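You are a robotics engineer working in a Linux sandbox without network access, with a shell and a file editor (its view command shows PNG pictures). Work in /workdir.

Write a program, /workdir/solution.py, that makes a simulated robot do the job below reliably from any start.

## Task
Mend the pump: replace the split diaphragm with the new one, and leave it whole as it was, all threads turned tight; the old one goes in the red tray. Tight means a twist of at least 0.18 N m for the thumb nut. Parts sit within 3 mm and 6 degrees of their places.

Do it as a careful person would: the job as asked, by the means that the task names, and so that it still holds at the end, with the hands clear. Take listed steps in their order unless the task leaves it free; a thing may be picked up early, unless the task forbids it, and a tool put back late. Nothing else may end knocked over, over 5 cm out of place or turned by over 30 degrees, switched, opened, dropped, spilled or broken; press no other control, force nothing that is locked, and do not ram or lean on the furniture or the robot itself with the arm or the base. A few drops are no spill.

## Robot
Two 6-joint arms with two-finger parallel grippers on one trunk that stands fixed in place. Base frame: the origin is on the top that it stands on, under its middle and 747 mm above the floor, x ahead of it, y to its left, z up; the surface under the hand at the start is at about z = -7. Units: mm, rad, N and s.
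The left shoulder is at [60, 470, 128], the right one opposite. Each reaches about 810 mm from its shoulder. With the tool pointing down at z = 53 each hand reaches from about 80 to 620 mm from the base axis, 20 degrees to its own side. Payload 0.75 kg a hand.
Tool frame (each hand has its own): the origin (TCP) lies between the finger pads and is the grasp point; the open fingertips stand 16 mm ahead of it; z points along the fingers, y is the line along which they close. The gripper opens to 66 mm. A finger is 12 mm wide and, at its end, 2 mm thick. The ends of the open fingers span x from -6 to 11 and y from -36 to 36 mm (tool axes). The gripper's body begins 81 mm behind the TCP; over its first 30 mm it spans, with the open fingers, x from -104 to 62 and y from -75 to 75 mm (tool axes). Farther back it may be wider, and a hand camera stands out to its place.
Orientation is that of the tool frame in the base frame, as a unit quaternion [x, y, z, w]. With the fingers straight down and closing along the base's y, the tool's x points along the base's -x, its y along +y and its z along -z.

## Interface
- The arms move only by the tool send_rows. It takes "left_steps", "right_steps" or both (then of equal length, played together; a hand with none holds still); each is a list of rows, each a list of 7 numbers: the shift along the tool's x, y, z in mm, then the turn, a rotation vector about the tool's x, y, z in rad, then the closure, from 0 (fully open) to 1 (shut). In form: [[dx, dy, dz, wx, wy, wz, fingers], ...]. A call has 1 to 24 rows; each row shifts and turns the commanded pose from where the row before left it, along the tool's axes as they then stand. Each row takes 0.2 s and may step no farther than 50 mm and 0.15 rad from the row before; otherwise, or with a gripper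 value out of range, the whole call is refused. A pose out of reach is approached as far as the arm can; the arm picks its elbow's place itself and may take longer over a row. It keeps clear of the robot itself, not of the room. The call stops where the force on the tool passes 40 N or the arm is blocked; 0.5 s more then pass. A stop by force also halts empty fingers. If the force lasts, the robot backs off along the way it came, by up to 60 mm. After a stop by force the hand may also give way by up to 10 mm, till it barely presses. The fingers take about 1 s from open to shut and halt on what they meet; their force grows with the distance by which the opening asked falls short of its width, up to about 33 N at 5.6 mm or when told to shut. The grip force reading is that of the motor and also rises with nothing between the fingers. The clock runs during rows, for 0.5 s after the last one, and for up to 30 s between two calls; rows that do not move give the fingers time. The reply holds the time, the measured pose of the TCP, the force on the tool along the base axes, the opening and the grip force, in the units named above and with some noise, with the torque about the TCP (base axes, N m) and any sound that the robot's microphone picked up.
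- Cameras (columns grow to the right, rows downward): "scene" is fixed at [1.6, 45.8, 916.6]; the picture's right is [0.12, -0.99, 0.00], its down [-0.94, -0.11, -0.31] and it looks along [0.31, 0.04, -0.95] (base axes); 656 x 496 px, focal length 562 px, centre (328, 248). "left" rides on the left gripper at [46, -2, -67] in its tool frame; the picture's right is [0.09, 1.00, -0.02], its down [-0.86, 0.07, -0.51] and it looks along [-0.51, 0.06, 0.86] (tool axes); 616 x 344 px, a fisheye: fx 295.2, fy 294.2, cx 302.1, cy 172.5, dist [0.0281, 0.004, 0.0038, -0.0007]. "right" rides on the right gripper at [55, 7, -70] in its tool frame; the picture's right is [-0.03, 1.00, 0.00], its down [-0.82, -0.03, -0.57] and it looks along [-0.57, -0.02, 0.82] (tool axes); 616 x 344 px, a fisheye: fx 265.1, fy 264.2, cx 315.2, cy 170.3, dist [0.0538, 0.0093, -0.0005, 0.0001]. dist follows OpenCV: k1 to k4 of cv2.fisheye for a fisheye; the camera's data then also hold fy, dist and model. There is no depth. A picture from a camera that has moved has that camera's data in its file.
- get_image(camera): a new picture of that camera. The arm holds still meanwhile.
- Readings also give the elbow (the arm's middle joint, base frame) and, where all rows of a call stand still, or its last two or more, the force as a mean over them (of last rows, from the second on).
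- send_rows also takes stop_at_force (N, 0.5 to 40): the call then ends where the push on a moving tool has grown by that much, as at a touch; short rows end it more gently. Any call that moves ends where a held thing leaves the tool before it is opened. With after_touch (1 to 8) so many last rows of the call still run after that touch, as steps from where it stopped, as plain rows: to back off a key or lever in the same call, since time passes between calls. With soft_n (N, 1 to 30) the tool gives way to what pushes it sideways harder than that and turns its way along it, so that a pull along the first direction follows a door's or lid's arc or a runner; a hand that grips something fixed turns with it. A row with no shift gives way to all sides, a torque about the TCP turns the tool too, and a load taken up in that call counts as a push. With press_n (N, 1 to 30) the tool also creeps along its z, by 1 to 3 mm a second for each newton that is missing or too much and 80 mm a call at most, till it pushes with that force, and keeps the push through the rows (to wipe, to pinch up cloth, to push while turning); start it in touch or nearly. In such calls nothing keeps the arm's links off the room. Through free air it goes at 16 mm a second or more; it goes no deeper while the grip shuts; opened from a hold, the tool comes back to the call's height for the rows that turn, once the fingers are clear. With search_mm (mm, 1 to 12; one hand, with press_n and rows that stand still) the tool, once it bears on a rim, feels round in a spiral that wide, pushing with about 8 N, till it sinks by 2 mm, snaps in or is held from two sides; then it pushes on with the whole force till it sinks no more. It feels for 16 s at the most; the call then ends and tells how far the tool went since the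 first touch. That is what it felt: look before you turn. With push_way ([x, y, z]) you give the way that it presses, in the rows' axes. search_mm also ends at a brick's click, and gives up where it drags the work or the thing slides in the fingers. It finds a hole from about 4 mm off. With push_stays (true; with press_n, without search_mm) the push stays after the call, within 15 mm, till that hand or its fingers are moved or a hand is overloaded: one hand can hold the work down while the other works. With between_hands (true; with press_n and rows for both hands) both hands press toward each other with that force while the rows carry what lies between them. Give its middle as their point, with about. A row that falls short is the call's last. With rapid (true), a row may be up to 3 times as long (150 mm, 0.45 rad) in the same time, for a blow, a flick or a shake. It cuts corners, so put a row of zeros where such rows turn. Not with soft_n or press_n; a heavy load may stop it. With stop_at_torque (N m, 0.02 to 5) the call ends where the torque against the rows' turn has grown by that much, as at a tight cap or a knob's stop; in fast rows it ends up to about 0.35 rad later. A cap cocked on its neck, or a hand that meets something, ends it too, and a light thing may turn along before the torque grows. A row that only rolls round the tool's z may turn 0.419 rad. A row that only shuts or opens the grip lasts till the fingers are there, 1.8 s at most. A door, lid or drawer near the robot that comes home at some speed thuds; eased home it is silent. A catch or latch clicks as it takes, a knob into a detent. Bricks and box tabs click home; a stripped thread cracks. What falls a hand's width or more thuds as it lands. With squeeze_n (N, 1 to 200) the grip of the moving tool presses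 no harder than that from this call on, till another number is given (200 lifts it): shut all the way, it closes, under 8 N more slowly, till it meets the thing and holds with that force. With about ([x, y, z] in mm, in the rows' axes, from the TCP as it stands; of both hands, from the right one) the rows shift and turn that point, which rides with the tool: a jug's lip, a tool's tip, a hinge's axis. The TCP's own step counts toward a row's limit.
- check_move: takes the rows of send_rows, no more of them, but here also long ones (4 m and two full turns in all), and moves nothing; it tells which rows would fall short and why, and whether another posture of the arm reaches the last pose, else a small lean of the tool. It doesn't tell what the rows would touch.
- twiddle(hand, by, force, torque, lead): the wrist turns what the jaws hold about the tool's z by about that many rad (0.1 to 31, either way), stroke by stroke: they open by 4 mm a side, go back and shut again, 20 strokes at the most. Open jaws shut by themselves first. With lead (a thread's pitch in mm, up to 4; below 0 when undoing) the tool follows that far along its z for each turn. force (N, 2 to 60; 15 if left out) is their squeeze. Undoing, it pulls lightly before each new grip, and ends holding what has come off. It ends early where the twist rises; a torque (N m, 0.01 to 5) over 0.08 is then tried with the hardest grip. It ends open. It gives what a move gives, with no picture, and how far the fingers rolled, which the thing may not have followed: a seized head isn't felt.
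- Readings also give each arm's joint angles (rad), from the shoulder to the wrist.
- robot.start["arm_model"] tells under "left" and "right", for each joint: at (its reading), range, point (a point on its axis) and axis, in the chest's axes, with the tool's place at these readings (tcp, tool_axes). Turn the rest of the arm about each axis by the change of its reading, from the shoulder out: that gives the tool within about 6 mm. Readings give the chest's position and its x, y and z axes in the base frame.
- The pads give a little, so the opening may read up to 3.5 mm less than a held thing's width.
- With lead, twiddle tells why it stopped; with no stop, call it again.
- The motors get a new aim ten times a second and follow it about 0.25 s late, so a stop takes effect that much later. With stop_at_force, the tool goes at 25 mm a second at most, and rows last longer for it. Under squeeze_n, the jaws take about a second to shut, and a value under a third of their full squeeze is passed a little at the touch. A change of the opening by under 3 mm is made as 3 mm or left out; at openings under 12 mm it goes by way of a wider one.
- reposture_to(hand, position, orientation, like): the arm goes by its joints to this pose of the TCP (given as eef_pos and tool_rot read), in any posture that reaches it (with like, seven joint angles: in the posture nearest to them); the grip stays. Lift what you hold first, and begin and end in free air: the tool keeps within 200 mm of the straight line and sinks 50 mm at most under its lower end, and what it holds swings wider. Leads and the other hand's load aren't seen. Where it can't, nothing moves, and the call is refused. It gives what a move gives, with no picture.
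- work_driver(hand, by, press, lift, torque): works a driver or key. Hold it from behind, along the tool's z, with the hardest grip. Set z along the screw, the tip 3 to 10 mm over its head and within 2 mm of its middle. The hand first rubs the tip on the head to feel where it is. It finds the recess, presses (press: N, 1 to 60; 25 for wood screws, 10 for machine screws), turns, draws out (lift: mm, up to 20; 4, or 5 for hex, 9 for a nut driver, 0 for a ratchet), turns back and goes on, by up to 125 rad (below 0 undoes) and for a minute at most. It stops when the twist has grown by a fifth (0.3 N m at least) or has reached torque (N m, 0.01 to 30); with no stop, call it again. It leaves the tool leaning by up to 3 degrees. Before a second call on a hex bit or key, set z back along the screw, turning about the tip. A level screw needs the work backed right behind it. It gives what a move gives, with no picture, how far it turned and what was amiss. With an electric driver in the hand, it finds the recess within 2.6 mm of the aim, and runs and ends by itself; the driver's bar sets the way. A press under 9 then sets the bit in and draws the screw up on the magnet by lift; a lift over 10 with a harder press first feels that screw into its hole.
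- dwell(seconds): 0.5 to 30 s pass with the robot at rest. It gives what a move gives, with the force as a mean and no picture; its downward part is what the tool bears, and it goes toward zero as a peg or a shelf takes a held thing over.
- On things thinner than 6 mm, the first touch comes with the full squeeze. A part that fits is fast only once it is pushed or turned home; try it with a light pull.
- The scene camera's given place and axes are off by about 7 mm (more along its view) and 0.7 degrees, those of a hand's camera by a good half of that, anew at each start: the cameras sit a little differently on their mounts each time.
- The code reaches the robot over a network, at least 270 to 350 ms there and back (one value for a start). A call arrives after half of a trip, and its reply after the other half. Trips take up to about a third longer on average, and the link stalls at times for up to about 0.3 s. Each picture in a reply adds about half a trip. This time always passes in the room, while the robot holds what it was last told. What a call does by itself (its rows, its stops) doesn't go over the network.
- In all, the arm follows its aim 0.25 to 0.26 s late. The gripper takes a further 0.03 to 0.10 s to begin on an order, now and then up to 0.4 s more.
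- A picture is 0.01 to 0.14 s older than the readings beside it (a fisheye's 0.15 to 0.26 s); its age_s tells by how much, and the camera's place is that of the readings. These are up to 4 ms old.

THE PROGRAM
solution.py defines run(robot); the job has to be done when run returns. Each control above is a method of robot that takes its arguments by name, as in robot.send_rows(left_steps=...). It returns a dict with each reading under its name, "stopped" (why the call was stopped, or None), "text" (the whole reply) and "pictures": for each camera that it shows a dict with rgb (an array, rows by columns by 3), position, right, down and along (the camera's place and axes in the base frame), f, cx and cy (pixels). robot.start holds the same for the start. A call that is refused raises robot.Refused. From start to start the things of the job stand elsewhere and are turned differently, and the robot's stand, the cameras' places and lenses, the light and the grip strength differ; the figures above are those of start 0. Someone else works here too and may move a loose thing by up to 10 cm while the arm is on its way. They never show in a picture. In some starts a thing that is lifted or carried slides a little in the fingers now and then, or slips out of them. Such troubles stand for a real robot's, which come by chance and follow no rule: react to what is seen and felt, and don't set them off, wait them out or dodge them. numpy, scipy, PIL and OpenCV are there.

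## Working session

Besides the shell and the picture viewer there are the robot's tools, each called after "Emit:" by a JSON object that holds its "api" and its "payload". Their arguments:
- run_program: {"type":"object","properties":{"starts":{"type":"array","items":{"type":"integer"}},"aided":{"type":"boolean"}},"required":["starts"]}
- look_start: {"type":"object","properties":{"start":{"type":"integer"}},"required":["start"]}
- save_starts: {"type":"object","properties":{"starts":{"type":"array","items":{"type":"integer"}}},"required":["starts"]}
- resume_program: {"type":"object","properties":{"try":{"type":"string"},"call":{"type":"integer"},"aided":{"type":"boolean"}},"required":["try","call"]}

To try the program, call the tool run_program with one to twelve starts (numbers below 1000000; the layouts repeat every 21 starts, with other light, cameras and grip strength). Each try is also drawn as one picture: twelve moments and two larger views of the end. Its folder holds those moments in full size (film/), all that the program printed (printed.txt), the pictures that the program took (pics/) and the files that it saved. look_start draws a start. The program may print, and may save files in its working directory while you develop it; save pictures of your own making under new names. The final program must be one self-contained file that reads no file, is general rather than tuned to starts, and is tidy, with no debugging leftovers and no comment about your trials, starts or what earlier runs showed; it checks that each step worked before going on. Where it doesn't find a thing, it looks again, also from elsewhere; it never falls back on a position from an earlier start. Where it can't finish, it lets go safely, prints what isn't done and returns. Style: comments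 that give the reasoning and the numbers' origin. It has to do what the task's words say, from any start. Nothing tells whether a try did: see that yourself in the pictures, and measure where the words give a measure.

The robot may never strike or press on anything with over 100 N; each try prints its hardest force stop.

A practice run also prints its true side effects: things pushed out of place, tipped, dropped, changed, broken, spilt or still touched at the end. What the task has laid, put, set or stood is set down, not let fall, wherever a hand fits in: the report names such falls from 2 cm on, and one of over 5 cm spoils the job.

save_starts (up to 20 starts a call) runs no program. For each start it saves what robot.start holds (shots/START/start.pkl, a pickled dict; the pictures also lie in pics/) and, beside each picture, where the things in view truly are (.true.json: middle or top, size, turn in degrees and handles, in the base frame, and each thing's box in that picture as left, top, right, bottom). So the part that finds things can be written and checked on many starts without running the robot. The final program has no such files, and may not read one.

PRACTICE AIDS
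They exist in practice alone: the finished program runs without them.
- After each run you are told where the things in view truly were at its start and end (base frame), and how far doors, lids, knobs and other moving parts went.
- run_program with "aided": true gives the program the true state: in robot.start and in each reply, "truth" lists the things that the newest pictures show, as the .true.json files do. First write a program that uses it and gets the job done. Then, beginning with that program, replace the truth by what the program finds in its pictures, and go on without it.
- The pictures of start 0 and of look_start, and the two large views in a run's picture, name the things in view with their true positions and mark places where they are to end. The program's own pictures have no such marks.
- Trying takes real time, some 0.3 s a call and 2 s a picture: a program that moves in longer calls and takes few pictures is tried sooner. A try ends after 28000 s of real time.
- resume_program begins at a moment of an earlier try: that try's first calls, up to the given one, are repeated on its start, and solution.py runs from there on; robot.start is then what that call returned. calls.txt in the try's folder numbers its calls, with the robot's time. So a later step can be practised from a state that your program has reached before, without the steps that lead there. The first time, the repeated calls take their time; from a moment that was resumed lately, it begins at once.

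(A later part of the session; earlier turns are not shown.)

```bash
cd /workdir && wc -l src/* && cat src/50_arm*
```

```text
     9 src/00_head.py
   114 src/10_geom.py
   233 src/20_shape.py
    84 src/30_parts.py
   397 src/40_world.py
   130 src/45_search.py
   326 src/50_arm.py
   294 src/60_hand.py
   725 src/70_job.py
  2312 total
# ---------------------------------------------------------------- the arms

JOINTS = [0, 1, 3, 4, 5, 6]        # the third of the seven readings is a fixed joint
# Half of the band within which friction holds each joint while its aim moves (rad).
STICK = np.array([0.0025, 0.001, 0.007, 0.0025, 0.004, 0.0025])
SHOULDER = np.eye(6)[1]
STIFFNESS = np.array([43, 265, 227, 78, 37, 10.4])      # N m per rad
RUN_UP = np.array([-0.012, -0.02, -0.025, 0, 0, -0.025])   # each about twice that joint's jump
MIDDLING = np.array([0, 0.2, 1.7, 0, 1.27, 0])              # fingers down, 44 cm out
WIDEST = 66.0
EMPTY = 0.5                        # shut fingers read 0; on a squashed rubber stem, about 1.5


def pointing(yaw, lean=0.0):
    """Tool axes for fingers down and the camera looking along yaw; lean swings the tips that way."""
    return rot([0, 0, yaw]) @ rot([0, -lean, 0]) @ np.diag([-1.0, 1.0, -1.0])


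def leaning(way, lean, roll):
    """Tool axes with the tips swung toward the heading `way`, then rolled about themselves."""
    return pointing(way, lean) @ rot([0, 0, -roll])


def gaps_between(some, others):
    """The least gap between each of some sets of balls and each of the others."""
    flat = others.reshape(-1, 4)
    return np.array([((cdist(balls[:, :3], flat[:, :3]) - balls[:, 3:]).min(0) - flat[:, 3])
                     .reshape(len(others), -1).min(1) for balls in some])


class Arm:
    """One arm. Poses are true ones: the readings corrected by the world's calibration."""

    def __init__(self, robot, world, side):
        self.robot, self.world, self.side = robot, world, side
        start, model = robot.start, robot.start["arm_model"][side]
        chest = np.array(start["chest position"])
        self.zero, self.limits = np.array(model["at"])[JOINTS], np.array(model["range"])[JOINTS]
        self.pivots, self.axes = np.array(model["point"])[JOINTS] + chest, unit(np.array(model["axis"])[JOINTS])
        spins = [np.cross(np.eye(3), axis) for axis in self.axes]
        self.twists = np.array([np.pad(np.c_[K, -K @ p], ((0, 1), (0, 0))) for K, p in zip(spins, self.pivots)])
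        self.home = frame(Rotation.from_matrix(np.transpose(model["tool_axes"])).as_matrix(),
                          np.array(model["tcp"]) + chest)
        self.rolling = np.eye(6)[5] * np.sign(self.axes[5, 2])
        self.take(start)
        self.stated_mount = inv(self.read) @ Picture(start, side).read
        self.closure, self.heard, self._correction = 0.0, "", (None, None)
        self.forget_aim()
        world.arms[side] = self
        # The readings err by an offset in each joint, larger in the wrist, and a shift of the foot.
        world.reset(side + " joints", [0.012, 0.012, 0.012, 0.04, 0.04, 0.045, 5, 5, 4])
        world.reset(side + " mount", [4, 4, 5, 0.005, 0.005, 0.005])
        self.shake()

    @property
    def other(self):
        return self.world.arms["right" if self.side == "left" else "left"]

    @property
    def load(self):
        return next(iter(self.world.on(self.side)), None)

    def shake(self):
        """What the calibration leaves unexplained is new after every move."""
        self.world.reset(self.side + " play", [0.25, 0.25, 0.3, 0.002, 0.002, 0.002])

    def take(self, reply):
        side = self.side
        self.read = frame(Rotation.from_quat(reply[side + "_tool_rot"]).as_matrix(), reply[side + "_eef_pos"])
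        coarse = np.array(reply[side + "_joint angles"])[JOINTS]
        # The position is read more finely than the joints, so it sharpens their angles.
        T, J = self.chain(coarse)
        self.q = coarse + J[:3].T @ np.linalg.solve(J[:3] @ J[:3].T + 3e3 * np.eye(3), self.read[:3, 3] - T[:3, 3])
        self.width = reply[side + "_grip_width"]
        self.force = np.array(reply[side + "_contact_force"])  #DEV
        self.twist = reply[side + "_wrist_torque"][2]

    def chain(self, q):
        """The tool's pose and Jacobian at joint angles q, or at each of a stack of them."""
        angle = (q - self.zero)[..., None, None]
        turns = np.eye(4) + np.sin(angle) * self.twists + (1 - np.cos(angle)) * (self.twists @ self.twists)
        for i in range(1, 6):
            turns[..., i, :, :] = turns[..., i - 1, :, :] @ turns[..., i, :, :]
        T = turns[..., 5, :, :] @ self.home
        axes, pivots = (np.einsum("...ijk,ik->...ij", turns[..., :3, :3], v) for v in (self.axes, self.pivots))
        levers = T[..., None, :3, 3] - pivots - turns[..., :3, 3]
        return T, np.concatenate([np.cross(axes, levers), axes], -1).swapaxes(-1, -2)

    def true_chain(self, q):
        errors = self.world[self.side + " joints"]
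        T, J = self.chain(q + errors[:6])
        return at(*errors[6:]) @ T, J

    def corrected(self, q, read):
        """Where the tool truly is when the joints read q and the tool's pose reads `read`."""
        key = self.world[self.side + " joints"].tobytes() + q.tobytes()
        if self._correction[0] != key:
            self._correction = key, self.true_chain(q)[0] @ inv(self.chain(q)[0])
        return self._correction[1] @ read @ from_six(self.world[self.side + " play"])

    @property
    def pose(self):
        return self.corrected(self.q, self.read)

    @property
    def mount(self):
        return self.stated_mount @ from_six(self.world[self.side + " mount"])

    def balls(self, q, width=None):
        """The hand and forearm at a stack of joint readings, as balls in the base frame."""
        T, J = self.true_chain(np.atleast_2d(q))
        finger = FINGER_BALLS + [0, (self.width if width is None else width) / 2, 0, 0]
        hand = np.vstack([finger, finger * [1, -1, 1, 1], [*carry(self.stated_mount, [0, 0, -10]), 15], BODY_BALLS])
        places = carry(T, hand[:, :3])
        to_elbow = J[:, None, 3:, 3] * np.sign(self.axes[3] @ (self.pivots[2] - self.pivots[4]))
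        places = np.hstack([places, places[:, -1:] + FOREARM[:, :1] * to_elbow])
        return np.dstack([places, np.broadcast_to(np.r_[hand[:, 3], FOREARM[:, 1]], places.shape[:2])])

    def whole(self, q):
        """The arm's balls with the upper arm's, which rises to a corner 6 cm behind the elbow."""
        balls = self.balls(q)[0]
        return np.vstack([balls, np.linspace([*self.pivots[1], 40], 2.4 * balls[-1] - 1.4 * balls[-2], 10)])

    def solve(self, poses, near=None, planning=False):
        """The joint readings at which the tool truly is at each pose, and which are in reach. Plans
        keep some reach to spare, for a closer look will shift them."""
        errors = self.world[self.side + " joints"]
        poses = at(*-errors[6:]) @ np.reshape(poses, (-1, 4, 4))
        if near is None:                                  # a middling posture, swung round to the pose
            near = np.tile(MIDDLING, (len(poses), 1))
            near[:, 0] = self.bearing(poses[:, :3, 3]) * np.sign(self.axes[0, 2])
            rest = self.chain(near)[0].swapaxes(1, 2)[:, :2, :3] @ poses[:, :3, :2]
            near[:, 5] = np.arctan2(rest[:, 0, 1] - rest[:, 1, 0], rest[:, 0, 0] + rest[:, 1, 1]) * self.rolling[5]
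        q = np.atleast_2d(near) + errors[:6]
        for _ in range(14):
            now, J = self.chain(q)
            miss = np.c_[(poses - now)[:, :3, 3], np.cross(now[:, :3, :3], poses[:, :3, :3], axis=1).sum(2) / 2]
            step = np.linalg.solve(J + 1e-9 * np.eye(6), miss[..., None])[..., 0]
            longest = np.abs(step).max(1)
            q = q + step / np.maximum(1, longest / 0.4)[:, None]
            if longest.max() < 1e-4:
                break
        q = wrap(q - errors[:6])
        # A nearly straight elbow or wrist makes the arm hard to aim, so those are kept bent.
        low = np.maximum(self.limits[:, 0], [-np.pi, -np.pi, 0.43, -1.42, 0.18, -np.pi])
        high = np.minimum(self.limits[:, 1], [np.pi, np.pi, np.pi, 1.42, np.pi, np.pi])
        margin = np.array([0.07, 0.07, 0.12, 0.12, 0.12, 0.25]) if planning else 0.02
        fits = np.all((q > low + margin) & (q < high - margin), 1) & (longest < 1e-3)
        # The robot lets the gripper's rail come no nearer to the shoulder, as check_move tells.
        rail = carry(poses, BODY_BALLS[:12, :3])
        return q, fits & np.all((self.radius(rail) > 131 + 6 * planning) | (rail[..., 2] > 220), 1)

    def joints_for(self, T, near=None):
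        q, ok = self.solve(T, near)
        if not ok[0]:
            raise Failed("a pose is out of reach")
        return q[0]

    def bearing(self, point):
        """The heading from the shoulder to a point."""
        return np.arctan2(point[..., 1] - self.pivots[0, 1], point[..., 0] - self.pivots[0, 0])

    def radius(self, point):
        """How far out from the shoulder a point is."""
        return np.linalg.norm(point[..., :2] - self.pivots[0, :2], axis=-1)

    def look(self):
        picture = self.world.photograph(self.robot, self.side)
        self.read = picture.read @ inv(self.stated_mount)
        return picture

    def slack(self, q):
        """Half of the band within which friction holds each joint; the shoulder's grows with reach."""
        return STICK + 4e-5 * self.radius(self.chain(q)[0][:3, 3]) * SHOULDER

    def lead(self, q, edge):
        """How far the aims must be ahead of q; edge is where in its band each joint is (-1 to 1)."""
        return self.bias + (edge - SHOULDER) * self.slack(q)

    def forget_aim(self):
        """The robot has set the commanded pose to the measured one."""
        self.aim, self.bias, self.pressing = self.q.copy(), 0.01 * SHOULDER, False
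        self.edge = SHOULDER - self.bias / self.slack(self.q)

    def send(self, aims, **options):
        """Plays joint aims, one row for each, or more where a row can't be that long."""
        rows, last = [], self.chain(self.aim)[0]
        for aim in aims:
            T = self.chain(aim)[0]
            step = to_six(inv(last) @ T)
            n = int(max(np.linalg.norm(step[:3]) / 49, np.linalg.norm(step[3:]) / 0.148)) + 1
            rows += [np.r_[rot(step[3:] * i / n).T @ step[:3], step[3:]] / n for i in range(n)]
            last = T
        return self.send_rows(rows, aims[-1], **options)

    def send_rows(self, rows, aim, **options):
        """Plays rows. A stop that was not asked for, or the loss of the load, fails the step."""
        for i in range(0, len(rows), 24):
            steps = {self.side + "_steps": [np.r_[row, self.closure].round(6).tolist() for row in rows[i:i + 24]]}
            if self.other.pressing:                       # rows of zeros keep its push alive
                steps[self.other.side + "_steps"] = [[0.0] * 6 + [self.other.closure]] * len(rows[i:i + 24])
            reply = self.robot.send_rows(**steps, **options)
            self.heard += " ".join(line for line in reply["text"].splitlines() if "heard" in line)
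            self.take(reply)
            self.other.take(reply)
            self.shake()
            log("call", self, dict(steps, **options), reply)  #DEV
            if reply["stopped"]:
                break
        self.aim = np.array(aim)
        for arm in (self, self.other):
            if "now the measured one" in reply["text"] or not arm.pressing and (
                    arm is not self or np.abs(arm.aim - arm.q).max() > 0.25):
                arm.forget_aim()
        if self.load and self.closure == 1 and (self.width < EMPTY or "left the tool" in (reply["stopped"] or "")):
            name, T = self.load, self.world.pose(self.load)
            self.world.put(name, "table", at(*T[:2, 3], 0, heading(T)))
            raise Failed(f"the {name} slipped out of the fingers")
        if reply["stopped"] and not options:
            raise Failed(f"the {self.side} hand has run into something or lost its grip")
        return reply

    def press(self, force):
        """Bears down with the fingertips. The aims are set off joint by joint, by torque over
        stiffness; an aim that merely lay lower would push a leaning hand sideways as hard."""
        T, J = self.chain(self.q)
        lever = J[2] + np.cross(J[3:].T, TIP * T[:3, 2])[:, 2]
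        give = -force * lever / 1000 / STIFFNESS
        self.edge = np.clip(give / 0.005, -1, 1)
        aim = self.q + give + self.lead(self.q, self.edge)
        self.pressing = True
        reply = self.send(np.linspace(self.aim, aim, 5)[[1, 2, 3, 4, 4]])
        self.pressing &= force > 0
        return reply

    def play(self, path, learn=0.6):
        """Takes the joints along a path, leading each by its friction, and learns from the miss."""
        aims, first, last, edge = [], self.q, self.q, self.edge
        for q in path:
            edge = np.where(abs(q - last) > 0.0004, np.sign(q - last), edge)
            aims.append(q + self.lead(q, edge))
            last = q
        # Left at the edge of its band a joint creeps on, so the aims ease off at the end.
        self.edge = np.clip(edge, -0.5, 0.5)
        reply = self.send(aims + [aims[-1], last + self.lead(last, self.edge)])
        if learn:
            stuck = (abs(edge) == 1) & (abs(self.q - first) < 0.3 * abs(last - first))
            self.bias = self.bias + np.clip(learn * (last - self.q), -0.02, 0.02) + 0.001 * stuck * edge
        log("move", self, last)  #DEV
        return reply

    def route(self, poses, step):
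        """Joint readings along a way through the poses that swings round the shoulder, close in."""
        path, first = [self.q], self.pose
        for T in poses:
            ends, goal = np.array([first, T])[:, :3, 3], self.joints_for(T)
            n = int(max(np.linalg.norm(ends[1] - ends[0]) / step, np.abs(goal - path[-1])[3:].max() / 0.13)) + 1
            radii = self.radius(ends)
            arc, radius, z = np.linspace(*np.c_[radii * self.bearing(ends), radii, ends[:, 2]], n + 1)[1:].T
            bearing = arc / radius
            between = np.linspace(path[-1], goal, n + 1)[1:]
            stops = self.true_chain(between)[0]
            stops[:, :3, 3] = np.c_[self.pivots[0, :2] + radius[:, None] * np.c_[np.cos(bearing), np.sin(bearing)], z]
            exact, ok = self.solve(stops, between)
            path += [*np.where((ok & (abs(exact - between)[:, 5] < 1.5))[:, None], exact, between), goal]
            first = T
        return path[1:-1]                                 # each corner is there twice, so it isn't cut

    def move(self, *poses, step=25.0, **options):
        """A move through the poses; the end is right to within a millimetre or two."""
        return self.play(self.route(poses, step), **options)

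    def downward(self, q):
        """The turn of the shoulder that lowers the tool by 1 mm."""
        return SHOULDER / -self.chain(q)[1][2, 1]

    def sink(self, depth):
        """Lowers the tool by the shoulder alone, so that no other joint jumps; returns how far it went."""
        height = self.pose[2, 3]
        self.play([self.q + part * depth * self.downward(self.q) for part in (0.3, 0.6, 1)], learn=0)
        return height - self.pose[2, 3]

    def touch_down(self, gap):
        """Sinks until something bears the tool or its load; tells whether that was about `gap` lower."""
        while gap > -10:
            step = self.sink(np.clip(gap + 1, 4.5, 9))
            gap -= step
            if step < 2:
                return gap < 6
        return False

    def is_at(self, goal, points, side):
        miss = np.subtract(*carry(self.chain(np.array([self.q, goal]))[0], points))
        log("gap", -miss.ravel())  #DEV
        return np.hypot(miss[:, 0], miss[:, 1]).max() < side and abs(miss[:, 2].mean()) < max(side, 1.3)

    def home_in(self, goal, points, side, tries):
        """Brings the joints to goal more finely than nudges can. A joint at rest breaks loose with a
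        jump worth 2 mm, so all take the same run-up from above, until its end has been learnt."""
        T, J = self.chain(goal)
        J = J[:3] + np.cross(J[3:].T, T[:3, :3] @ points.mean(0)).T
        away = RUN_UP.copy()
        away[3:5] = np.linalg.solve(J[:2, 3:5], -J[:2] @ away)
        for _ in range(tries):
            self.play([goal + part * away for part in (0.5, 1, 1, 0.65, 0.3, 0)], learn=0.4)
            if self.is_at(goal, points, side):
                break

    def settle(self, T, within):
        """Brings the fingertips to where they would be with the tool at T."""
        goal, tips = self.joints_for(T, self.q), np.array([[0, 0, TIP]])
        if not self.is_at(goal, tips, within):
            self.home_in(goal, tips, within, 3)
            if not self.is_at(goal, tips, 4.5):           # twice a free joint's jump
                raise Failed(f"something is in the way of the {self.side} hand")

    def roll(self, angle, speed=0.4, **options):
        """Turns the last joint alone; positive is anticlockwise seen from above."""
        n = int(abs(angle) / speed) + 1
        return self.send_rows([[0, 0, 0, 0, 0, -angle / n]] * n, self.aim + angle * self.rolling, **options)

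    def open(self, width=WIDEST):
        self.closure = float(np.clip(1 - width / WIDEST, 0, 1))
        return self.send_rows(np.zeros((2, 6)), self.aim)
```

```bash
cd /workdir && cat src/60_hand*
```

```text
# ---------------------------------------------------------------- getting about and handling things

MARGIN = 12.0                      # kept from everything on the way: moves end up to 5 mm off
STEEPEST = 0.6                     # rad that the hand can always lean with its tips on the table
HOLD_DOWN = 12.0                   # N on the pump; friction in the joints adds about half as much
PLAY = 16.0                        # how much wider than a part the fingers open


def turned(T, turns):
    return np.array([T @ at(yaw=turn) for turn in turns])


def swept(balls, poses, backs, rises):
    """Balls together with copies of them drawn back along the fingers, and raised."""
    shifts = [0 * poses[:, :3, 2]] + [-back * poses[:, :3, 2] for back in backs] + [[[0, 0, rise]] for rise in rises]
    return np.hstack([balls + np.pad(shift, ((0, 0), (0, 1)))[:, None] for shift in shifts])


class Hand(Arm):
    """An arm that keeps clear of things, looks for them, picks them up and sets them down."""

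    calibrated = False
    mishaps = ()                   # the joint readings at which the present step has gone wrong

    def rim(self):
        """Points all over the load, in the tool frame."""
        return carry(inv(self.pose), np.vstack([self.world.points(name)[::7] for name in self.world.on(self.side)]))

    def clearance(self, q, ignore=()):
        """The room round the hand and its load at each of a stack of joint readings."""
        balls = self.balls(q)
        if self.load:
            rim = carry(self.true_chain(q)[0], self.rim())
            balls = np.hstack([balls, np.pad(rim, ((0, 0), (0, 0), (0, 1)))])
        return np.minimum(self.world.room(balls, ignore), gaps_between(balls, self.other.balls(self.other.q))[:, 0])

    def free_roll(self, way):
        """How far the wrist can roll one way over the pump, within its range and clear of the rest."""
        angles = np.arange(0.1, 6.4, 0.1)
        q = self.q + way * angles[:, None] * self.rolling
        room = self.clearance(q, ["pump"] + self.world.on("pump"))
        least = np.where(angles < 1, min(MARGIN / 2, room[0] - 1), MARGIN - 2)     # it may start in a narrow place
        free = (way * q @ self.rolling < self.limits[5, 1] - 0.25) & (room > least)
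        return angles[free.argmin()] - 0.1

    def room_to_work(self, poses, width, ignore):
        """For each working pose: its joints, its balls, and the room there and on the way in and out."""
        q, ok = self.solve(poses, planning=True)
        ok &= self.solve(at(z=20) @ poses, q, planning=True)[1]
        balls, room = self.balls(q, width), np.full(len(q), -np.inf)
        if ok.any():
            fingers, body = (swept(some, poses[ok], (15, 30, 50), (15, 30))
                             for some in np.split(balls[ok], [2 * len(FINGER_BALLS)], axis=1))
            # The fingers work close to things, and what lies just under their tips is no obstacle.
            room[ok] = np.minimum(self.world.room(fingers + [0, 0, 5, 0], ignore), self.world.room(body) - 8)
        for failed in self.mishaps:                       # another posture may do better
            room = np.where(abs(q - failed).max(1) < 0.3, np.minimum(room, 2.2), room)
        return q, balls, room

    def rate(self, poses, width, ignore):
        """How good each working pose is: enough room, upright, the wrist not rolled far."""
        q, _, room = self.room_to_work(poses, width, ignore)
        merit = np.minimum(room, 5) - 0.3 * q[:, 5] ** 2 - 40 * (1 + poses[:, 2, 2])
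        return np.where(room > 1, merit, -np.inf)

    def within_reach(self, T):
        """T, with the tips swung outward as far as it takes for the arm to reach it."""
        axis = rot([0, 0, self.bearing(T[:3, 3])]) @ [0, -1, 0]
        poses = np.array([frame(rot(lean * axis) @ T[:3, :3], T[:3, 3]) for lean in np.arange(0, 0.9, 0.08)])
        return poses[self.solve(poses)[1].argmax()]

    def go(self, T, polite=False):
        """Travels to T, no higher than need be, so that a load that slips has not far to fall."""
        ends = self.pose, T
        here, there = self.clearance(np.array([self.q, self.joints_for(T)]))
        enough = min(MARGIN, here, max(there, 4)) - 1.5
        top = max(end[2, 3] for end in ends)
        detours = [[]] + [[at(z=top + rise - end[2, 3]) @ end for end in ends if top + rise > end[2, 3]]
                          for rise in (0, 20, 45, 80)]
        # Near the other hand there is no room to turn, so it may have to step aside first.
        asides = [at(130 * np.cos(way), 130 * np.sin(way), rise) for rise in (30, 110) for way in np.arange(8) * np.pi / 4]
        detours += [[aside @ end for end in some] for aside in asides for some in (ends[:1], ends[1:], ends)]
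        for via in detours:
            via = [self.within_reach(stop) for stop in via] + [T]
            q, ok = self.solve(via)
            if ok.all() and self.clearance(q).min() > enough:
                path = self.route(via, 25 if self.load else 40)
                if self.clearance(np.linspace([self.q] + path[:-1], path, 4)[1:].reshape(-1, 6)).min() > enough:
                    return self.play(path)
        if polite or self.other.pressing or self.other.is_resting:
            raise Failed(f"the {self.side} hand finds no clear way")
        self.other.go(self.other.resting, polite=True)
        return self.go(T, polite=True)

    @property
    def resting(self):
        """Off to the side and high up, where the arm hides nothing from the scene camera."""
        side = np.sign(self.pivots[0, 1])
        return frame(pointing(0.5 * side), [260, 580 * side, 230])

    @property
    def is_resting(self):
        return np.linalg.norm((self.pose - self.resting)[:3, 3]) < 40

    def rest(self):
        if not self.is_resting:
            self.go(self.resting)

    def fold_away(self):
        """To rest while nothing is known of the room: in toward the shoulder first, then round."""
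        goal = self.joints_for(self.resting)
        folded = np.r_[self.q[0], goal[1:]]
        self.play([*np.linspace(self.q, folded, 7)[1:], *np.linspace(folded, goal, 13)[1:]])

    def views(self, point, distances, slant=(0, 0.75)):
        """Pictures of a point: from the handiest place, then each from a place unlike the others."""
        asides = (-0.9, 0.9) if self.load else (0,)       # a load hides the middle of the picture
        tools = [(leaning(self.bearing(point) + way, lean, roll), unit(np.array([-0.3, aside, 0.95])))
                 for way in np.radians(np.arange(0, 360, 45)) for lean in (0.1, 0.3, 0.55, 0.8)
                 for roll in np.arange(-np.pi, 3, np.pi / 8) for aside in asides]
        tools = [(R, R @ sight) for R, sight in tools if slant[0] <= np.arccos(-(R @ sight)[2]) < slant[1]]
        weights, been = np.array([0, 0, 0, 2.5, 2.5, 1]), []
        for distance in distances:
            poses = np.array([frame(R, point - R @ self.mount[:3, 3] - distance * sight) for R, sight in tools])
            q, ok = self.solve(poses, planning=True)
            ok &= poses[:, 2, 3] > self.world.table + 95  # over what isn't known yet, such as a cloth
            if ok.any():
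                ok[ok] = self.clearance(q[ok]) > 2 * MARGIN
            if ok.any():
                merit = -0.2 * abs(q - self.q)[:, 5] - 3 * (1 + poses[:, 2, 2])
                if been:
                    merit += np.minimum(cdist(q * weights, np.array(been) * weights).min(1), 1.5)
                self.go(poses[np.where(ok, merit, -np.inf).argmax()])
                been.append(self.q)
                yield self.look()

    def watch(self, name):
        """Looks at a thing, or at the pump if it is part of that; fails if it has been moved."""
        name = "pump" if name in self.world.on("pump") else name
        picture, was = self.look(), self.world.pose(name)
        if self.load:
            self.check_load(picture)
        # Close up, few of the pump's edges may show; where it has gone, under 0.3 of them seem to.
        if not (self.world.recognise(picture, name) or name == "pump" and self.world.see_whole(picture, name) > 0.4):
            self.world.lost.add(name)
            raise Failed(f"the {name} is not where it was")
        change = inv(was) @ self.world.pose(name)
        if np.hypot(*change[:2, 3]) > 20 or np.linalg.norm(rotvec(change[:3, :3])) > 0.2:
            raise Failed(f"the {name} has moved")
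        return picture

    def grip(self, name):
        return inv(self.pose) @ self.world.pose(name)

    def opening_for(self, name):
        return min(WIDEST, self.world.handle(name)[0] + PLAY)

    def reach_for(self, name, grasp, width, within=1.4):
        """Comes in along the fingers to a pose given in a thing's frame, looking on the way."""
        def target(back):
            return self.within_reach(self.world.pose(name) @ grasp @ at(z=-back))

        self.open(width)
        self.go(target(70))
        self.watch(name)
        self.move(target(22), step=12)
        self.watch(name)
        self.move(target(0), step=6)
        self.settle(target(0), within)

    def pinch(self, name):
        self.open(0)
        if name in self.world.on("pump"):
            self.world.loosen("pump", shift=1.5, turn=0.015)
        give = np.inf if "diaphragm" in name else 5       # rubber squashes; the pads give by up to 3.5 mm
        if self.width < EMPTY or not -give < self.width - self.world.handle(name)[0] < 3:
            self.world.lost |= {name} - set(self.world.on("pump"))
            raise Failed(f"the fingers have missed the {name}")

    def take_hold(self, name, grasp):
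        """Shuts on a part, and tells how it will sit in the hand: the pads centre and square it."""
        grip, planned = self.grip(name), inv(grasp)[:3, :3]
        if PARTS[name].is_round:                          # its y may as well be the line of the fingers
            spin = rot([0, 0, np.arctan2(-grasp[0, 1], grasp[1, 1])])
            grip[:3, :3], planned = grip[:3, :3] @ spin, planned @ spin
        self.pinch(name)
        grip[1, 3] = inv(grasp)[1, 3]
        return frame(rot(rotvec(grip[:3, :3] @ planned.T) * [0, 1, 0]) @ planned, grip[:3, 3])

    def lift(self, name, grip):
        """Draws what the fingers hold straight up, off its pins or its seat."""
        world, start, before, in_pump = self.world, self.pose, self.world.remember(), name in self.world.on("pump")
        self.heard = self.other.heard = ""
        # The soft joints make 0.6 N of each mm, and a push fit may take 25 N.
        for pull in (25,) if not in_pump else (14, 26, 38, 50) if name in PUSH_FITS else (16,):
            if pull > 25 and "pop" not in self.heard + self.other.heard:
                self.other.press(HOLD_DOWN + pull / 5)
            self.move(self.within_reach(at(z=pull) @ start), step=3, learn=0)
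            if self.pose[2, 3] - start[2, 3] > 9:
                break
        is_free, slid = self.pose[2, 3] - start[2, 3] > 7 and self.width > EMPTY, 0.0
        if is_free:
            world.put(name, self.side, grip, shift=(1, 0.3), lift=0.5, tilt=0.01, turn=0.02 * (not PARTS[name].is_round))
            picture = self.look()
            self.check_load(picture)
            # What has slid toward the tips is taken afresh, unless it would not find its pins again.
            slid = (self.grip(name) - grip)[2, 3]
            is_free = slid < 4 or in_pump and world.in_pump(name)[2] > PARTS[name].entry
            if in_pump and is_free:
                world.loosen("pump", shift=1.5, turn=0.015)
                # Unless the part is free, the light pump comes up with it and is not seen in its place.
                is_free = "pop" in self.heard + self.other.heard or name == "cover" or world.see_whole(picture, "pump") > 0.45
        if not is_free:
            world.recall(before)
            if self.width > EMPTY:
                self.move(at(z=max(slid, 0)) @ start, step=3, learn=0)
            raise Failed(f"the {name} does not come up with the fingers")
        world.lost.discard(name)
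        self.draw_clear()

    def draw_clear(self):
        """Rises with the load until that is above the table, and above the pump if it is over that."""
        foot = self.world.in_pump(self.load)
        over_pump = self.load != "pump" and abs(foot[0]) < 100 and abs(foot[1]) < 50
        height = self.world.table + (STUD_TOP * self.world.size + MARGIN if over_pump else 25)
        rise = height - self.world.pose(self.load)[2, 3]
        if rise > 0:
            self.move(self.within_reach(at(z=rise) @ self.pose), step=8)

    def check_load(self, picture):
        """Sees where the load is in the fingers: as before, slid down between the pads, or pushed askew.
        One picture can't tell these well apart, so the plainest that fits is taken."""
        world, name = self.world, self.load
        world.loosen(name, shift=(0.15, 0.03), lift=0.1)
        before = world.remember()
        best, kept = world.see_whole(picture, name), world.remember()
        for shift, lift, tilt in ((0.4, 4, 0.02), (3, 3, 0.12)):
            if best < 0.85:
                world.recall(before)
                world.loosen(name, shift=(shift, 0.1), lift=lift, tilt=(0, tilt))
                share = world.see_whole(picture, name)
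                if share > max(best + 0.12, 0.6):
                    best, kept = share, world.remember()
        world.recall(kept)

    def back_off(self, distance=45):
        if self.pressing:
            self.press(0)
        self.move(self.within_reach(self.pose @ at(z=-distance)), step=10)

    def choose_place(self, places):
        """The first of some places that has room for the load and for the hand, if any has."""
        name, grip = self.load, self.grip(self.load)
        # What was picked up lying over is turned as far as the hand can lean, and tips the rest of the way.
        lean, axis = np.pi - tilt_of(grip), unit(np.cross([0, 0, 1], grip[2, :3]))
        tilts = sorted({max(lean - most, 0) for most in STEEPEST + np.arange(0, 0.5, 0.07)})
        for spot, tilt in ((spot, tilt) for spot in places for tilt in tilts):
            stance = self.world.resting(name, rot(tilt * axis))
            ways = [spot] if name == "pump" else turned(spot, ALL_ROUND if PARTS[name].is_round else [0, np.pi]) @ stance
            poses = ways @ inv(grip)
            rating = self.rate(poses, self.opening_for(name), ())
            gap = self.world.distance(carry(at(z=6) @ poses[0], self.rim()), self.world.on("table")).min()
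            if rating.max() > -np.inf and gap > 4:
                return ways[rating.argmax()]
        return None

    def set_down(self, places, into=None):
        world, name, place, width = self.world, self.load, self.choose_place(places), self.opening_for(self.load)
        if place is None:
            raise Failed(f"there is no room to set the {name} down")
        # It stays high until the place has been seen, for someone may have put a thing there.
        height = np.clip((world.pose(name) - place)[2, 3], 30, STUD_TOP + MARGIN)
        self.go(self.within_reach(at(z=height) @ place @ inv(self.grip(name))))
        if into:
            self.watch(into)
        else:
            picture = self.look()
            self.check_load(picture)
            below = Plan(world, picture).cluttered()[0][np.linalg.norm(GROUND - place[:2, 3], axis=2) < 30]
            log("place", place[:3, 3], below.mean())  #DEV
            if below.mean() > 0.2:
                raise Failed(f"something lies where the {name} was to go")
        self.move(at(z=4) @ place @ inv(self.grip(name)), step=10)
        if not self.touch_down((world.pose(name) - place)[2, 3]):
            raise Failed(f"the {name} does not come down on the table")
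        log("ground", (world.pose(name) - place)[2, 3])  #DEV
        self.press(0)
        self.open(max(width, self.width + PLAY))
        world.lay(name, world.pose(name), 1.5)
        world.loosen(name, lift=4 * bool(into))
        self.back_off()
        if not world.see_whole(self.look(), name) > 0.7 or tilt_of(place) > 0.2:
            world.lost.add(name)
```

```bash
cd /workdir && sed -n 1,400p src/70_job*
```

```text
# ---------------------------------------------------------------- the job

COARSE = 3
SPOTS = GROUND[::COARSE, ::COARSE]  # where a thing might be set down
FREE = 0.15                        # N m as read: friction in the wrist alone makes up to 0.1
FIRM = 0.24                        # the 0.18 asked, and that friction's usual 0.06
TIGHT = 0.33                       # what is aimed at; the pads slip at about 0.4, which spares the thread
HOVER = 2.5                        # mm over its entry at which a part is lined up
# Where a part is tried next if it does not go in; the narrowest fit forgives 0.6 mm.
PROBES = [(0, 0)] + [(r * np.cos(a), r * np.sin(a)) for r, n in ((0.9, 5), (1.7, 6)) for a in np.arange(n) * 2 * np.pi / n]
# Where the other hand's fingertips can hold the pump down meanwhile, always within its feet: on the
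# other nut, the roof, the deck, or the lever where that is borne from below.
HOLDS = {**{name: [(-np.sign(stud) * x, y, ROOF + z) for x, y, z in ((60, 0, 13), (56, 12, 0), (56, -12, 0), (42, 0, 0))]
            for name, stud in STUDS.items()},
         "keeper": [(-21, 0, 42), (0, 0, 42)],
         "old diaphragm": [(x, y, DECK) for x in (-33, 24) for y in (-12, -5, 5, 12)] + [(43, 0, 48.9)]}


def excess(a, b):
    return np.maximum(a - b, 0)


class Job:
    def __init__(self, robot):
        self.robot, self.world = robot, World()
        self.hands = [Hand(robot, self.world, side) for side in ("left", "right")]
        self.world.add("stand", STAND, "table", np.eye(4), scaled=False)
        self.bare = self.taken_from = None
        self.stubborn = set()                             # parts that have been pulled at once already

    # ------------------------------------------------------------ finding things

    def overview(self):
        return self.world.photograph(self.robot, "scene")

    def nearest(self, point):
        return min(self.hands, key=lambda hand: hand.radius(point))

    def spot(self, picture, name):
        """Lays a thing where the scene camera most likely shows it."""
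        T = next(self.world.candidates(picture, name, (300, 100), 900), None)
        if T is None:
            self.world.lost.add(name)
        else:
            self.world.lay(name, T, 6)
        return T

    def looks_at(self, place, *how):
        hand = self.nearest(place[:3, 3])
        if not hand.other.load:
            hand.other.rest()
        if not hand.load and hand.closure > 0:
            hand.open()
        return hand.views(place[:3, 3] + [0, 0, 12], *how)

    def inspect(self, name, place):
        """Looks at what may be a part from three sides, low enough to see its profile."""
        pictures = list(self.looks_at(place, (190, 190, 200), (0.55, 0.95)))
        return bool(pictures) and self.world.examine(pictures, name, place)

    def is_on_pins(self, name):
        """Looks whether a part has stayed on its pins, or fallen back onto them."""
        pictures = list(self.looks_at(self.world.seat(name), (170, 170, 180), (0.4, 0.9)))
        seen = name == "cover" or sum(self.world.recognise(picture, "pump") for picture in pictures)
        return bool(seen and pictures) and self.world.on_pins(pictures, name)

    def find(self, name, **options):
        """Looks for a thing where it was, then where the scene camera suggests, then all over."""
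        world, was, tried = self.world, self.world.pose(name), []
        is_small = name not in ("pump", "cover", "tray")
        at_pump = name not in ("pump", "tray") and world.distance(was[None, :3, 3], ["pump"])[0] < 60

        def places():
            yield was
            for hand in self.hands:
                hand.rest()
            yield from list(world.candidates(self.overview(), name, (300, 100), 900))
            yield from (at(x, y) for x in (200, 370, 20) for y in (130, -100, 300, -260, 480))

        def shows(picture, place):
            if not is_small:
                return world.recognise(picture, name, place, **options)
            fresh = list(world.candidates(picture, name, place[:2, 3], 2 * MOVED, skip=tried))      # it may roll far
            if at_pump and place is was:
                fresh += world.candidates(picture, name, world.pose("pump")[:2, 3], 90, world.top_of_pump, tried + fresh)
            tried.extend(fresh)
            return any(self.inspect(name, T) for T in fresh)

        found = (at_pump and self.is_on_pins(name) or (is_small or at_pump) and self.inspect(name, was)
                 or any(shows(picture, place) for place in places() for picture in self.looks_at(place, (220, 270))))
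        if found or name in world.on("pump"):             # what is nowhere else has not left the pump
            world.lost.discard(name)
        if not found:
            raise Failed(f"the {name} is nowhere to be seen")

    def find_lost(self):
        for name in sorted(self.world.lost & set(PARTS), reverse=True):      # the pump first
            self.find(name)

    def calibrate(self, hand):
        """Learns where a hand's camera and fingertips truly are, from its fingers and the pump."""
        world = self.world
        if hand.calibrated:
            return
        hand.other.rest()
        hand.open(30)
        plain = (picture for place in self.parking("cover", [hand]) for picture in hand.views(place[:3, 3], [200], (0, 0.4)))
        if not any(world.see_fingers(picture) for picture in plain):
            raise Failed(f"the {hand.side} camera does not show its fingers")
        hand.open()
        world.see_fingers(hand.look())
        seen = 0
        for picture in hand.views(carry(world.pose("pump"), [0, 0, ROOF]), (210, 170, 150, 190, 150, 170, 150, 210, 240)):
            seen += world.recognise(picture, "pump", shift=12, enough=0.78)
            if seen == 6:
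                break
        if seen < 3:
            world.lost.add("pump")
            raise Failed(f"the {hand.side} camera does not show the pump")
        hand.calibrated = True

    def first_overview(self):
        """The table with the arms folded away, and what they still hide as it showed before."""
        earlier = self.world.photograph(self.robot, "scene", self.robot.start)
        earlier.joints = {hand.side: hand.zero for hand in self.hands}
        for hand in self.hands:
            hand.fold_away()
        picture = self.overview()
        hidden = Plan(self.world, picture).depth == 0
        picture.rgb[hidden] = (earlier.rgb * np.median(picture.rgb / (earlier.rgb + 1), axis=(0, 1)))[hidden]
        picture.earlier = earlier
        return picture

    def survey(self):
        world, unknown = self.world, at(-900, yaw=-np.pi / 2)
        world.add("leaflet", LEAFLET, "table", unknown, scaled=False)
        world.add("tray", TRAY, "table", unknown, scaled=False)
        for name, part in PARTS.items():
            loose = name in ("pump", "new diaphragm")
            world.add(name, part.shape, "table" if loose else "pump", unknown if loose else at(*part.seat))
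        for name in STUDS:                                # a nut may sit short of tight
            world.thread(name, 1, 1.5)
        picture = self.first_overview()
        world.lay("leaflet", Plan(world, picture).leaflet(), 6)       # first, for it shows pumps too
        first_seen = self.spot(picture, "pump")
        self.map_out(picture)
        world.add("wall", WALL, "table", Plan(world, picture).far_edge(), scaled=False)
        self.find("pump", shift=15, enough=0.78)
        self.calibrate(self.fitter("pump"))
        if first_seen is not None and np.linalg.norm((world.pose("pump") - first_seen)[:2, 3]) < 40:
            world.scene_error += (world.pose("pump") - first_seen)[:2, 3]
        world.lay("leaflet", Plan(world, picture, ["leaflet"]).leaflet(), 6)
        self.map_out(picture)

    def map_out(self, picture):
        for name in ("tray", "new diaphragm"):
            self.spot(picture, name)
        cluttered, seen = Plan(self.world, picture).cluttered()
        self.bare = seen & ~cluttered

    def free_places(self, name, need, cost, yaws):
        """Poses for a thing with `need` mm of bare table round its middle line, the cheapest first."""
        world = self.world
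        own = [name] + world.on(name) if name in world.on("table") else []
        points = np.pad(SPOTS.reshape(-1, 2), ((0, 0), (0, 1)), constant_values=world.table + 8)

        def distance(names):
            return world.distance(points, names).reshape(SPOTS.shape[:2])

        def cramped(free):
            free = free[::COARSE, ::COARSE] | (distance(own) < 15)
            return excess(need, COARSE * CELL * cv2.distanceTransform(free.astype(np.uint8), cv2.DIST_L2, 3))

        cost = (cost + 50 * excess(need, distance(set(world.on("table")) - set(own)))
                + 15 * cramped(self.bare) + 5 * cramped(~Plan(world, self.overview()).cluttered()[0])
                + 2 * excess(90, distance(["stand", "leaflet", "wall"])))  # these are tall, and the hand is wide
        # A long thing is as badly placed as the worst point along it.
        half = int(abs(PARTS[name].holes[0]) * 0.85 / COARSE / CELL)
        costs = np.zeros((len(yaws),) + cost.shape)
        for i, yaw in enumerate(yaws):
            line = np.zeros((2 * half + 1,) * 2, np.uint8)
            line[tuple(np.round(half + np.outer([np.cos(yaw), np.sin(yaw)], range(-half, half + 1))).astype(int))] = 1
            costs[i] = cv2.dilate(cost, line)
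        for _ in range(50):
            i, *cell = np.unravel_index(costs.argmin(), costs.shape)
            yield at(*SPOTS[tuple(cell)], world.table, yaws[i])
            costs[i, np.linalg.norm(SPOTS - SPOTS[tuple(cell)], axis=2) < 35] = np.inf

    def parking(self, name, hands):
        """Places near the pump but out of the way, and well within reach and view lest someone move the part."""
        need = PARTS[name].across / 2 + 35                # the open fingers reach out so far
        to_pump = cdist(SPOTS.reshape(-1, 2), carry(self.world.pose("pump"), np.outer([-50, 0, 50], [1, 0, 0]))[:, :2])
        to_pump = to_pump.min(1).reshape(SPOTS.shape[:2])
        cost = to_pump + 5 * excess(need + 85, to_pump) + 4 * excess(50, SPOTS[..., 0])
        for out in (hand.radius(SPOTS) for hand in hands):
            cost += 10 * excess(240, out) + 2 * excess(out, 470) + 10 * excess(out, 550) + 99 * excess(out, 630)
        return self.free_places(name, need, cost, [0] if PARTS[name].is_round else ALL_ROUND[:12])

    # ------------------------------------------------------------ choosing hands and grips

    def grasps(self, name, leans=(0,)):
        """Tool poses in a part's frame, leaning about a point 4 mm up the pads. The tips' middle is
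        2.5 mm off the tool's axis, about which a nut has to turn."""
        middle = self.world.handle(name)[1] @ at(z=4)
        tips = at(0 if name in STUDS else -2.5, 0, 4 - TIP)
        return np.array([middle @ frame(pointing(yaw, lean), 0) @ tips
                         for yaw in (ALL_ROUND if PARTS[name].is_round else (0, np.pi)) for lean in leans])

    def best_grasp(self, hand, name, goal=None):
        """The handiest grasp of a part, if there is any, that also serves where the part is to go."""
        if goal is not None and self.world.is_overturned(name):
            return None
        leans = [0] if name in STUDS else [0, 0.3, -0.3]
        if goal is None:
            leans = np.outer([1, -1], np.arange(0, tilt_of(self.world.pose(name)) + 0.8, 0.15)).ravel()
        grasps = self.grasps(name, leans)

        def rate(T):
            merit = hand.rate(T @ grasps, hand.opening_for(name), [name] + self.world.on(name))
            return np.where(abs((T @ grasps)[:, 2, 1]) < 0.15, merit, -np.inf).reshape(-1, len(leans))   # tips level

        rating = rate(self.world.pose(name)) - 60 * excess(np.abs(leans), STEEPEST)
        if goal is not None:
            rating += rate(goal).max(0) if PARTS[name].is_round else rate(goal)
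        return grasps[rating.argmax()] if rating.max() > -np.inf else None

    def pick(self, hand, name, goal=None):
        grasp = self.best_grasp(hand, name, goal)
        if grasp is None:
            raise Failed(f"the {hand.side} hand can't get at the {name}")
        hand.other.rest()
        hand.reach_for(name, grasp, hand.opening_for(name))
        hand.lift(name, hand.take_hold(name, grasp))

    def drag(self, name):
        """Draws a part that the fingers can't get round toward open table, with their shut tips on its top."""
        world, T = self.world, self.world.pose(name)
        points = carry(T, Shape(MARKS[name][:1]).points() * world.size)
        top = np.r_[points.mean(0)[:2], points[:, 2].max()]
        ways = 35 * np.c_[np.cos(ALL_ROUND), np.sin(ALL_ROUND), 0 * ALL_ROUND]
        way = ways[world.distance(T[:3, 3] + ways, set(world.on("table")) - {name}).argmax()]
        poses = np.array([frame(leaning(yaw, lean, roll), top) @ at(-3, 0, -TIP)
                          for yaw in ALL_ROUND[::2] for lean in (0, 0.3, 0.6) for roll in ALL_ROUND[::3]])
        for hand in self.hands:
            rating = hand.rate(poses, 0, [name]) + hand.rate(at(*way) @ poses, 0, [name])
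            if rating.max() > -np.inf:
                hand.other.rest()
                hand.reach_for(name, inv(T) @ at(z=5) @ poses[rating.argmax()], 0)
                hand.touch_down(5)
                hand.move(at(*way[:2], -4) @ hand.pose, step=2, learn=0)
                hand.back_off()
                return world.lost.add(name)
        raise Failed(f"no hand can get at the {name}")

    def park(self, name, hand):
        """Sets a loose part down afresh, within reach of a hand; tells whether it could be gripped."""
        helper = next((helper for helper in (hand, hand.other) if self.best_grasp(helper, name) is not None), None)
        if helper:
            self.pick(helper, name)
            helper.set_down(self.parking(name, {hand, helper}))
        return bool(helper)

    def fetch(self, hand, name, goal):
        """Gets a loose part into a hand. What lies awkwardly or overturned is first put right."""
        for _ in range(5):
            if self.best_grasp(hand, name, goal) is not None:
                break
            if not self.park(name, hand):
                self.drag(name)
            self.find_lost()
        self.pick(hand, name, goal)

    def holds(self, hand, name):
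        """The poses in which a hand can hold the pump down for work on a part, and its balls there."""
        world = self.world
        spots = carry(world.pose("pump"), np.array(HOLDS[name]) * world.size)
        poses = np.array([frame(leaning(hand.bearing(spot) + way, lean, roll), spot) @ at(-3, 0, -TIP)
                          for spot in spots[world.distance(spots, ["pump"] + world.on("pump")) < 2]
                          for way in np.arange(-2, 2.1, 0.4) for lean in (0.3, 0.55, 0.8) for roll in ALL_ROUND[::2]])
        _, balls, room = hand.room_to_work(poses, 0, ())
        return poses[room > 2], balls[room > 2]

    def team(self, name):
        """The best way for one hand to pull or turn a part while the other holds the pump down."""
        world, plans, is_nut = self.world, [], name in STUDS
        grasps = self.grasps(name, (0,) if is_nut else (0, 0.3, -0.3, 0.55, -0.55))
        poses = world.pose(name) @ grasps
        for worker in self.hands:
            q, balls, room = worker.room_to_work(poses, worker.opening_for(name), [name])
            works, (holds, holding) = np.flatnonzero(room > 1.5), self.holds(worker.other, name)
            if not (len(works) and len(holds)):
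                continue
            apart = np.zeros((len(grasps), len(holds)))
            apart[works] = gaps_between(balls[works], holding)
            # The share of the push that counts against the pull, about whichever feet the pump tips.
            spots, pulled = carry(inv(world.pose("pump")) @ holds, [[3, 0, TIP]])[:, 0, :2], PARTS[name].seat[:2]
            leverage = np.min([(FEET + way * spots) / (FEET + way * np.array(pulled)) for way in (-1, 1)], axis=(0, 2))
            for i in works:
                # Upright hands are best, and a nut wants room for long strokes.
                liking = -20 * (1 + holds[:, 2, 2]) - 50 * (1 + grasps[i, 2, 2]) + 2 * min(room[i], 5)
                if is_nut:
                    stroke = sum(np.where((apart < MARGIN + 6) & (roll > roll[i]), roll, np.pi).min(0)
                                 for roll in (q[:, 5:], -q[:, 5:]))
                    liking += 6 * stroke - 999 * (stroke < 1.5)
                else:
                    liking += 30 * leverage - 999 * (leverage < 0.42) * (name in self.stubborn)
                few = np.argsort(-np.minimum(apart[i], 50) - liking)[:50]
                gaps = gaps_between(swept(balls[[i]], poses[[i]], (35, 70), () if is_nut else (30, 60)),
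                                    swept(holding[few], holds[few], (50,), ()))[0]
                crossed = (holding[few, WRIST, 1] - balls[i, WRIST, 1]) * worker.pivots[0, 1] > 0
                merit = np.minimum(gaps, 25) + liking[few] - 999 * (gaps < 10) - 10 * crossed
                if merit.max() > -500:
                    plans.append((merit.max(), worker, grasps[i], inv(world.pose("pump")) @ holds[few[merit.argmax()]]))
                    plans[-1] += (gaps[merit.argmax()], stroke[few[merit.argmax()]] if is_nut else 0)  #DEV
        if not plans:
            return None
        b = max(plans, key=lambda plan: plan[0]); log("team", name, b[1].side, b[0], b[4], b[5], np.arccos(-b[2][2, 2]), np.arccos(-b[3][2, 2]), carry(b[3], [3, 0, TIP]))  #DEV
        return max(plans, key=lambda plan: plan[0])[1:4]

    def hold_for(self, name):
        """Holds the pump down, and puts the other hand's open fingers round a part."""
        self.make_room({name: ()})
        worker, grasp, hold = self.team(name)
        holder = worker.other
        worker.rest()
        holder.reach_for("pump", at(z=5) @ hold, 0, within=2.2)
        holder.move(self.world.pose("pump") @ at(z=-1) @ hold, step=2, learn=0)
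        holder.press(HOLD_DOWN)
        self.world.loosen("pump", shift=1.5, turn=0.015)
        worker.reach_for(name, grasp, worker.opening_for(name))
        return worker, grasp

    def end_hold(self, holder):
        holder.back_off(60)
        self.world.loosen("pump", shift=1.5, turn=0.015)

    def suits(self, place, tasks):
        """Whether the hands could team up for each task (a part: those gone before it) at a place."""
        world, memory = self.world, self.world.remember()
        world.lay("pump", place, 1)
        able = True
        for name, gone in tasks.items():
            world.things = {other: thing for other, thing in world.things.items() if other not in gone}
            able = able and self.team(name) is not None
        world.recall(memory)
        return able

    def carry_pump(self, places, tasks):
        """Takes the pump to the first of some places that a hand can bring it to and that suits."""
        for place in places:
            ends = np.array([self.world.pose("pump"), place])[:, :3, 3]
            able = [hand for hand in self.hands if self.best_grasp(hand, "pump", place) is not None]
            if able and self.suits(place, tasks):
                hand = min(able, key=lambda hand: hand.radius(ends).max())
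                log("move pump", place[:2, 3], np.degrees(heading(place)))  #DEV
                self.calibrate(hand)
                self.pick(hand, "pump", place)
                return hand.set_down([place])
        raise Failed("there is no place to carry the pump to")

    def make_room(self, tasks):
        """Carries the pump to where both hands can get at it, unless they can where it stands."""
        if not self.suits(self.world.pose("pump"), tasks):
            between_arms = np.linalg.norm(SPOTS - (220, 50), axis=2)
            yaws = np.radians([-60, -75, -45, -20, -90, -160])
            if self.taken_from is None:
                self.taken_from = self.world.pose("pump")
            self.carry_pump(self.free_places("pump", 45, between_arms, yaws), tasks)

    def get_ready(self):
        self.make_room({"far nut": (), "near nut": (), "keeper": (*STUDS, "cover"), "old diaphragm": ("keeper", "lever")})
        for hand in self.hands:
            self.calibrate(hand)
        self.find("new diaphragm")

    def put_back(self):
        """Returns the pump to where it stood, or as near as a hand can, if it had to be carried off."""
        if self.taken_from is not None:
            shifts = [(0, 0)] + [(22 * np.cos(way), 22 * np.sin(way)) for way in ALL_ROUND[::3]]
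            self.carry_pump([at(*self.taken_from[:2, 3] + shift, self.world.table, heading(self.taken_from) + turn)
                             for turn in (0, -0.22, 0.22) for shift in shifts], {})

    # ------------------------------------------------------------ the nuts

    def strokes(self, hand, name, way):
        """Grips a nut again and again, the wrist wound back; yields the grip and the room to turn."""
        world, gone, unseen = self.world, 0.0, None
        while gone < 2 * np.pi * (THREAD / PITCH + 5):    # five turns to spare
            hand.open(hand.opening_for(name))
            hand.roll(-way * hand.free_roll(-way))
            stroke = hand.free_roll(way)
            if stroke < 0.7:
                raise Failed(f"there is no room to turn the {name}")
            if unseen is None or unseen > np.pi:
                world.thread(name, world.raised(name) + way * (unseen or 0) / (2 * np.pi) * PITCH, 1.2)
                hand.watch(name)
                world.thread(name, world.raised(name), 0.7)
                unseen = 0.0
            grasp = at(yaw=heading(inv(hand.grip(name)))) @ self.grasps(name)[0]
```

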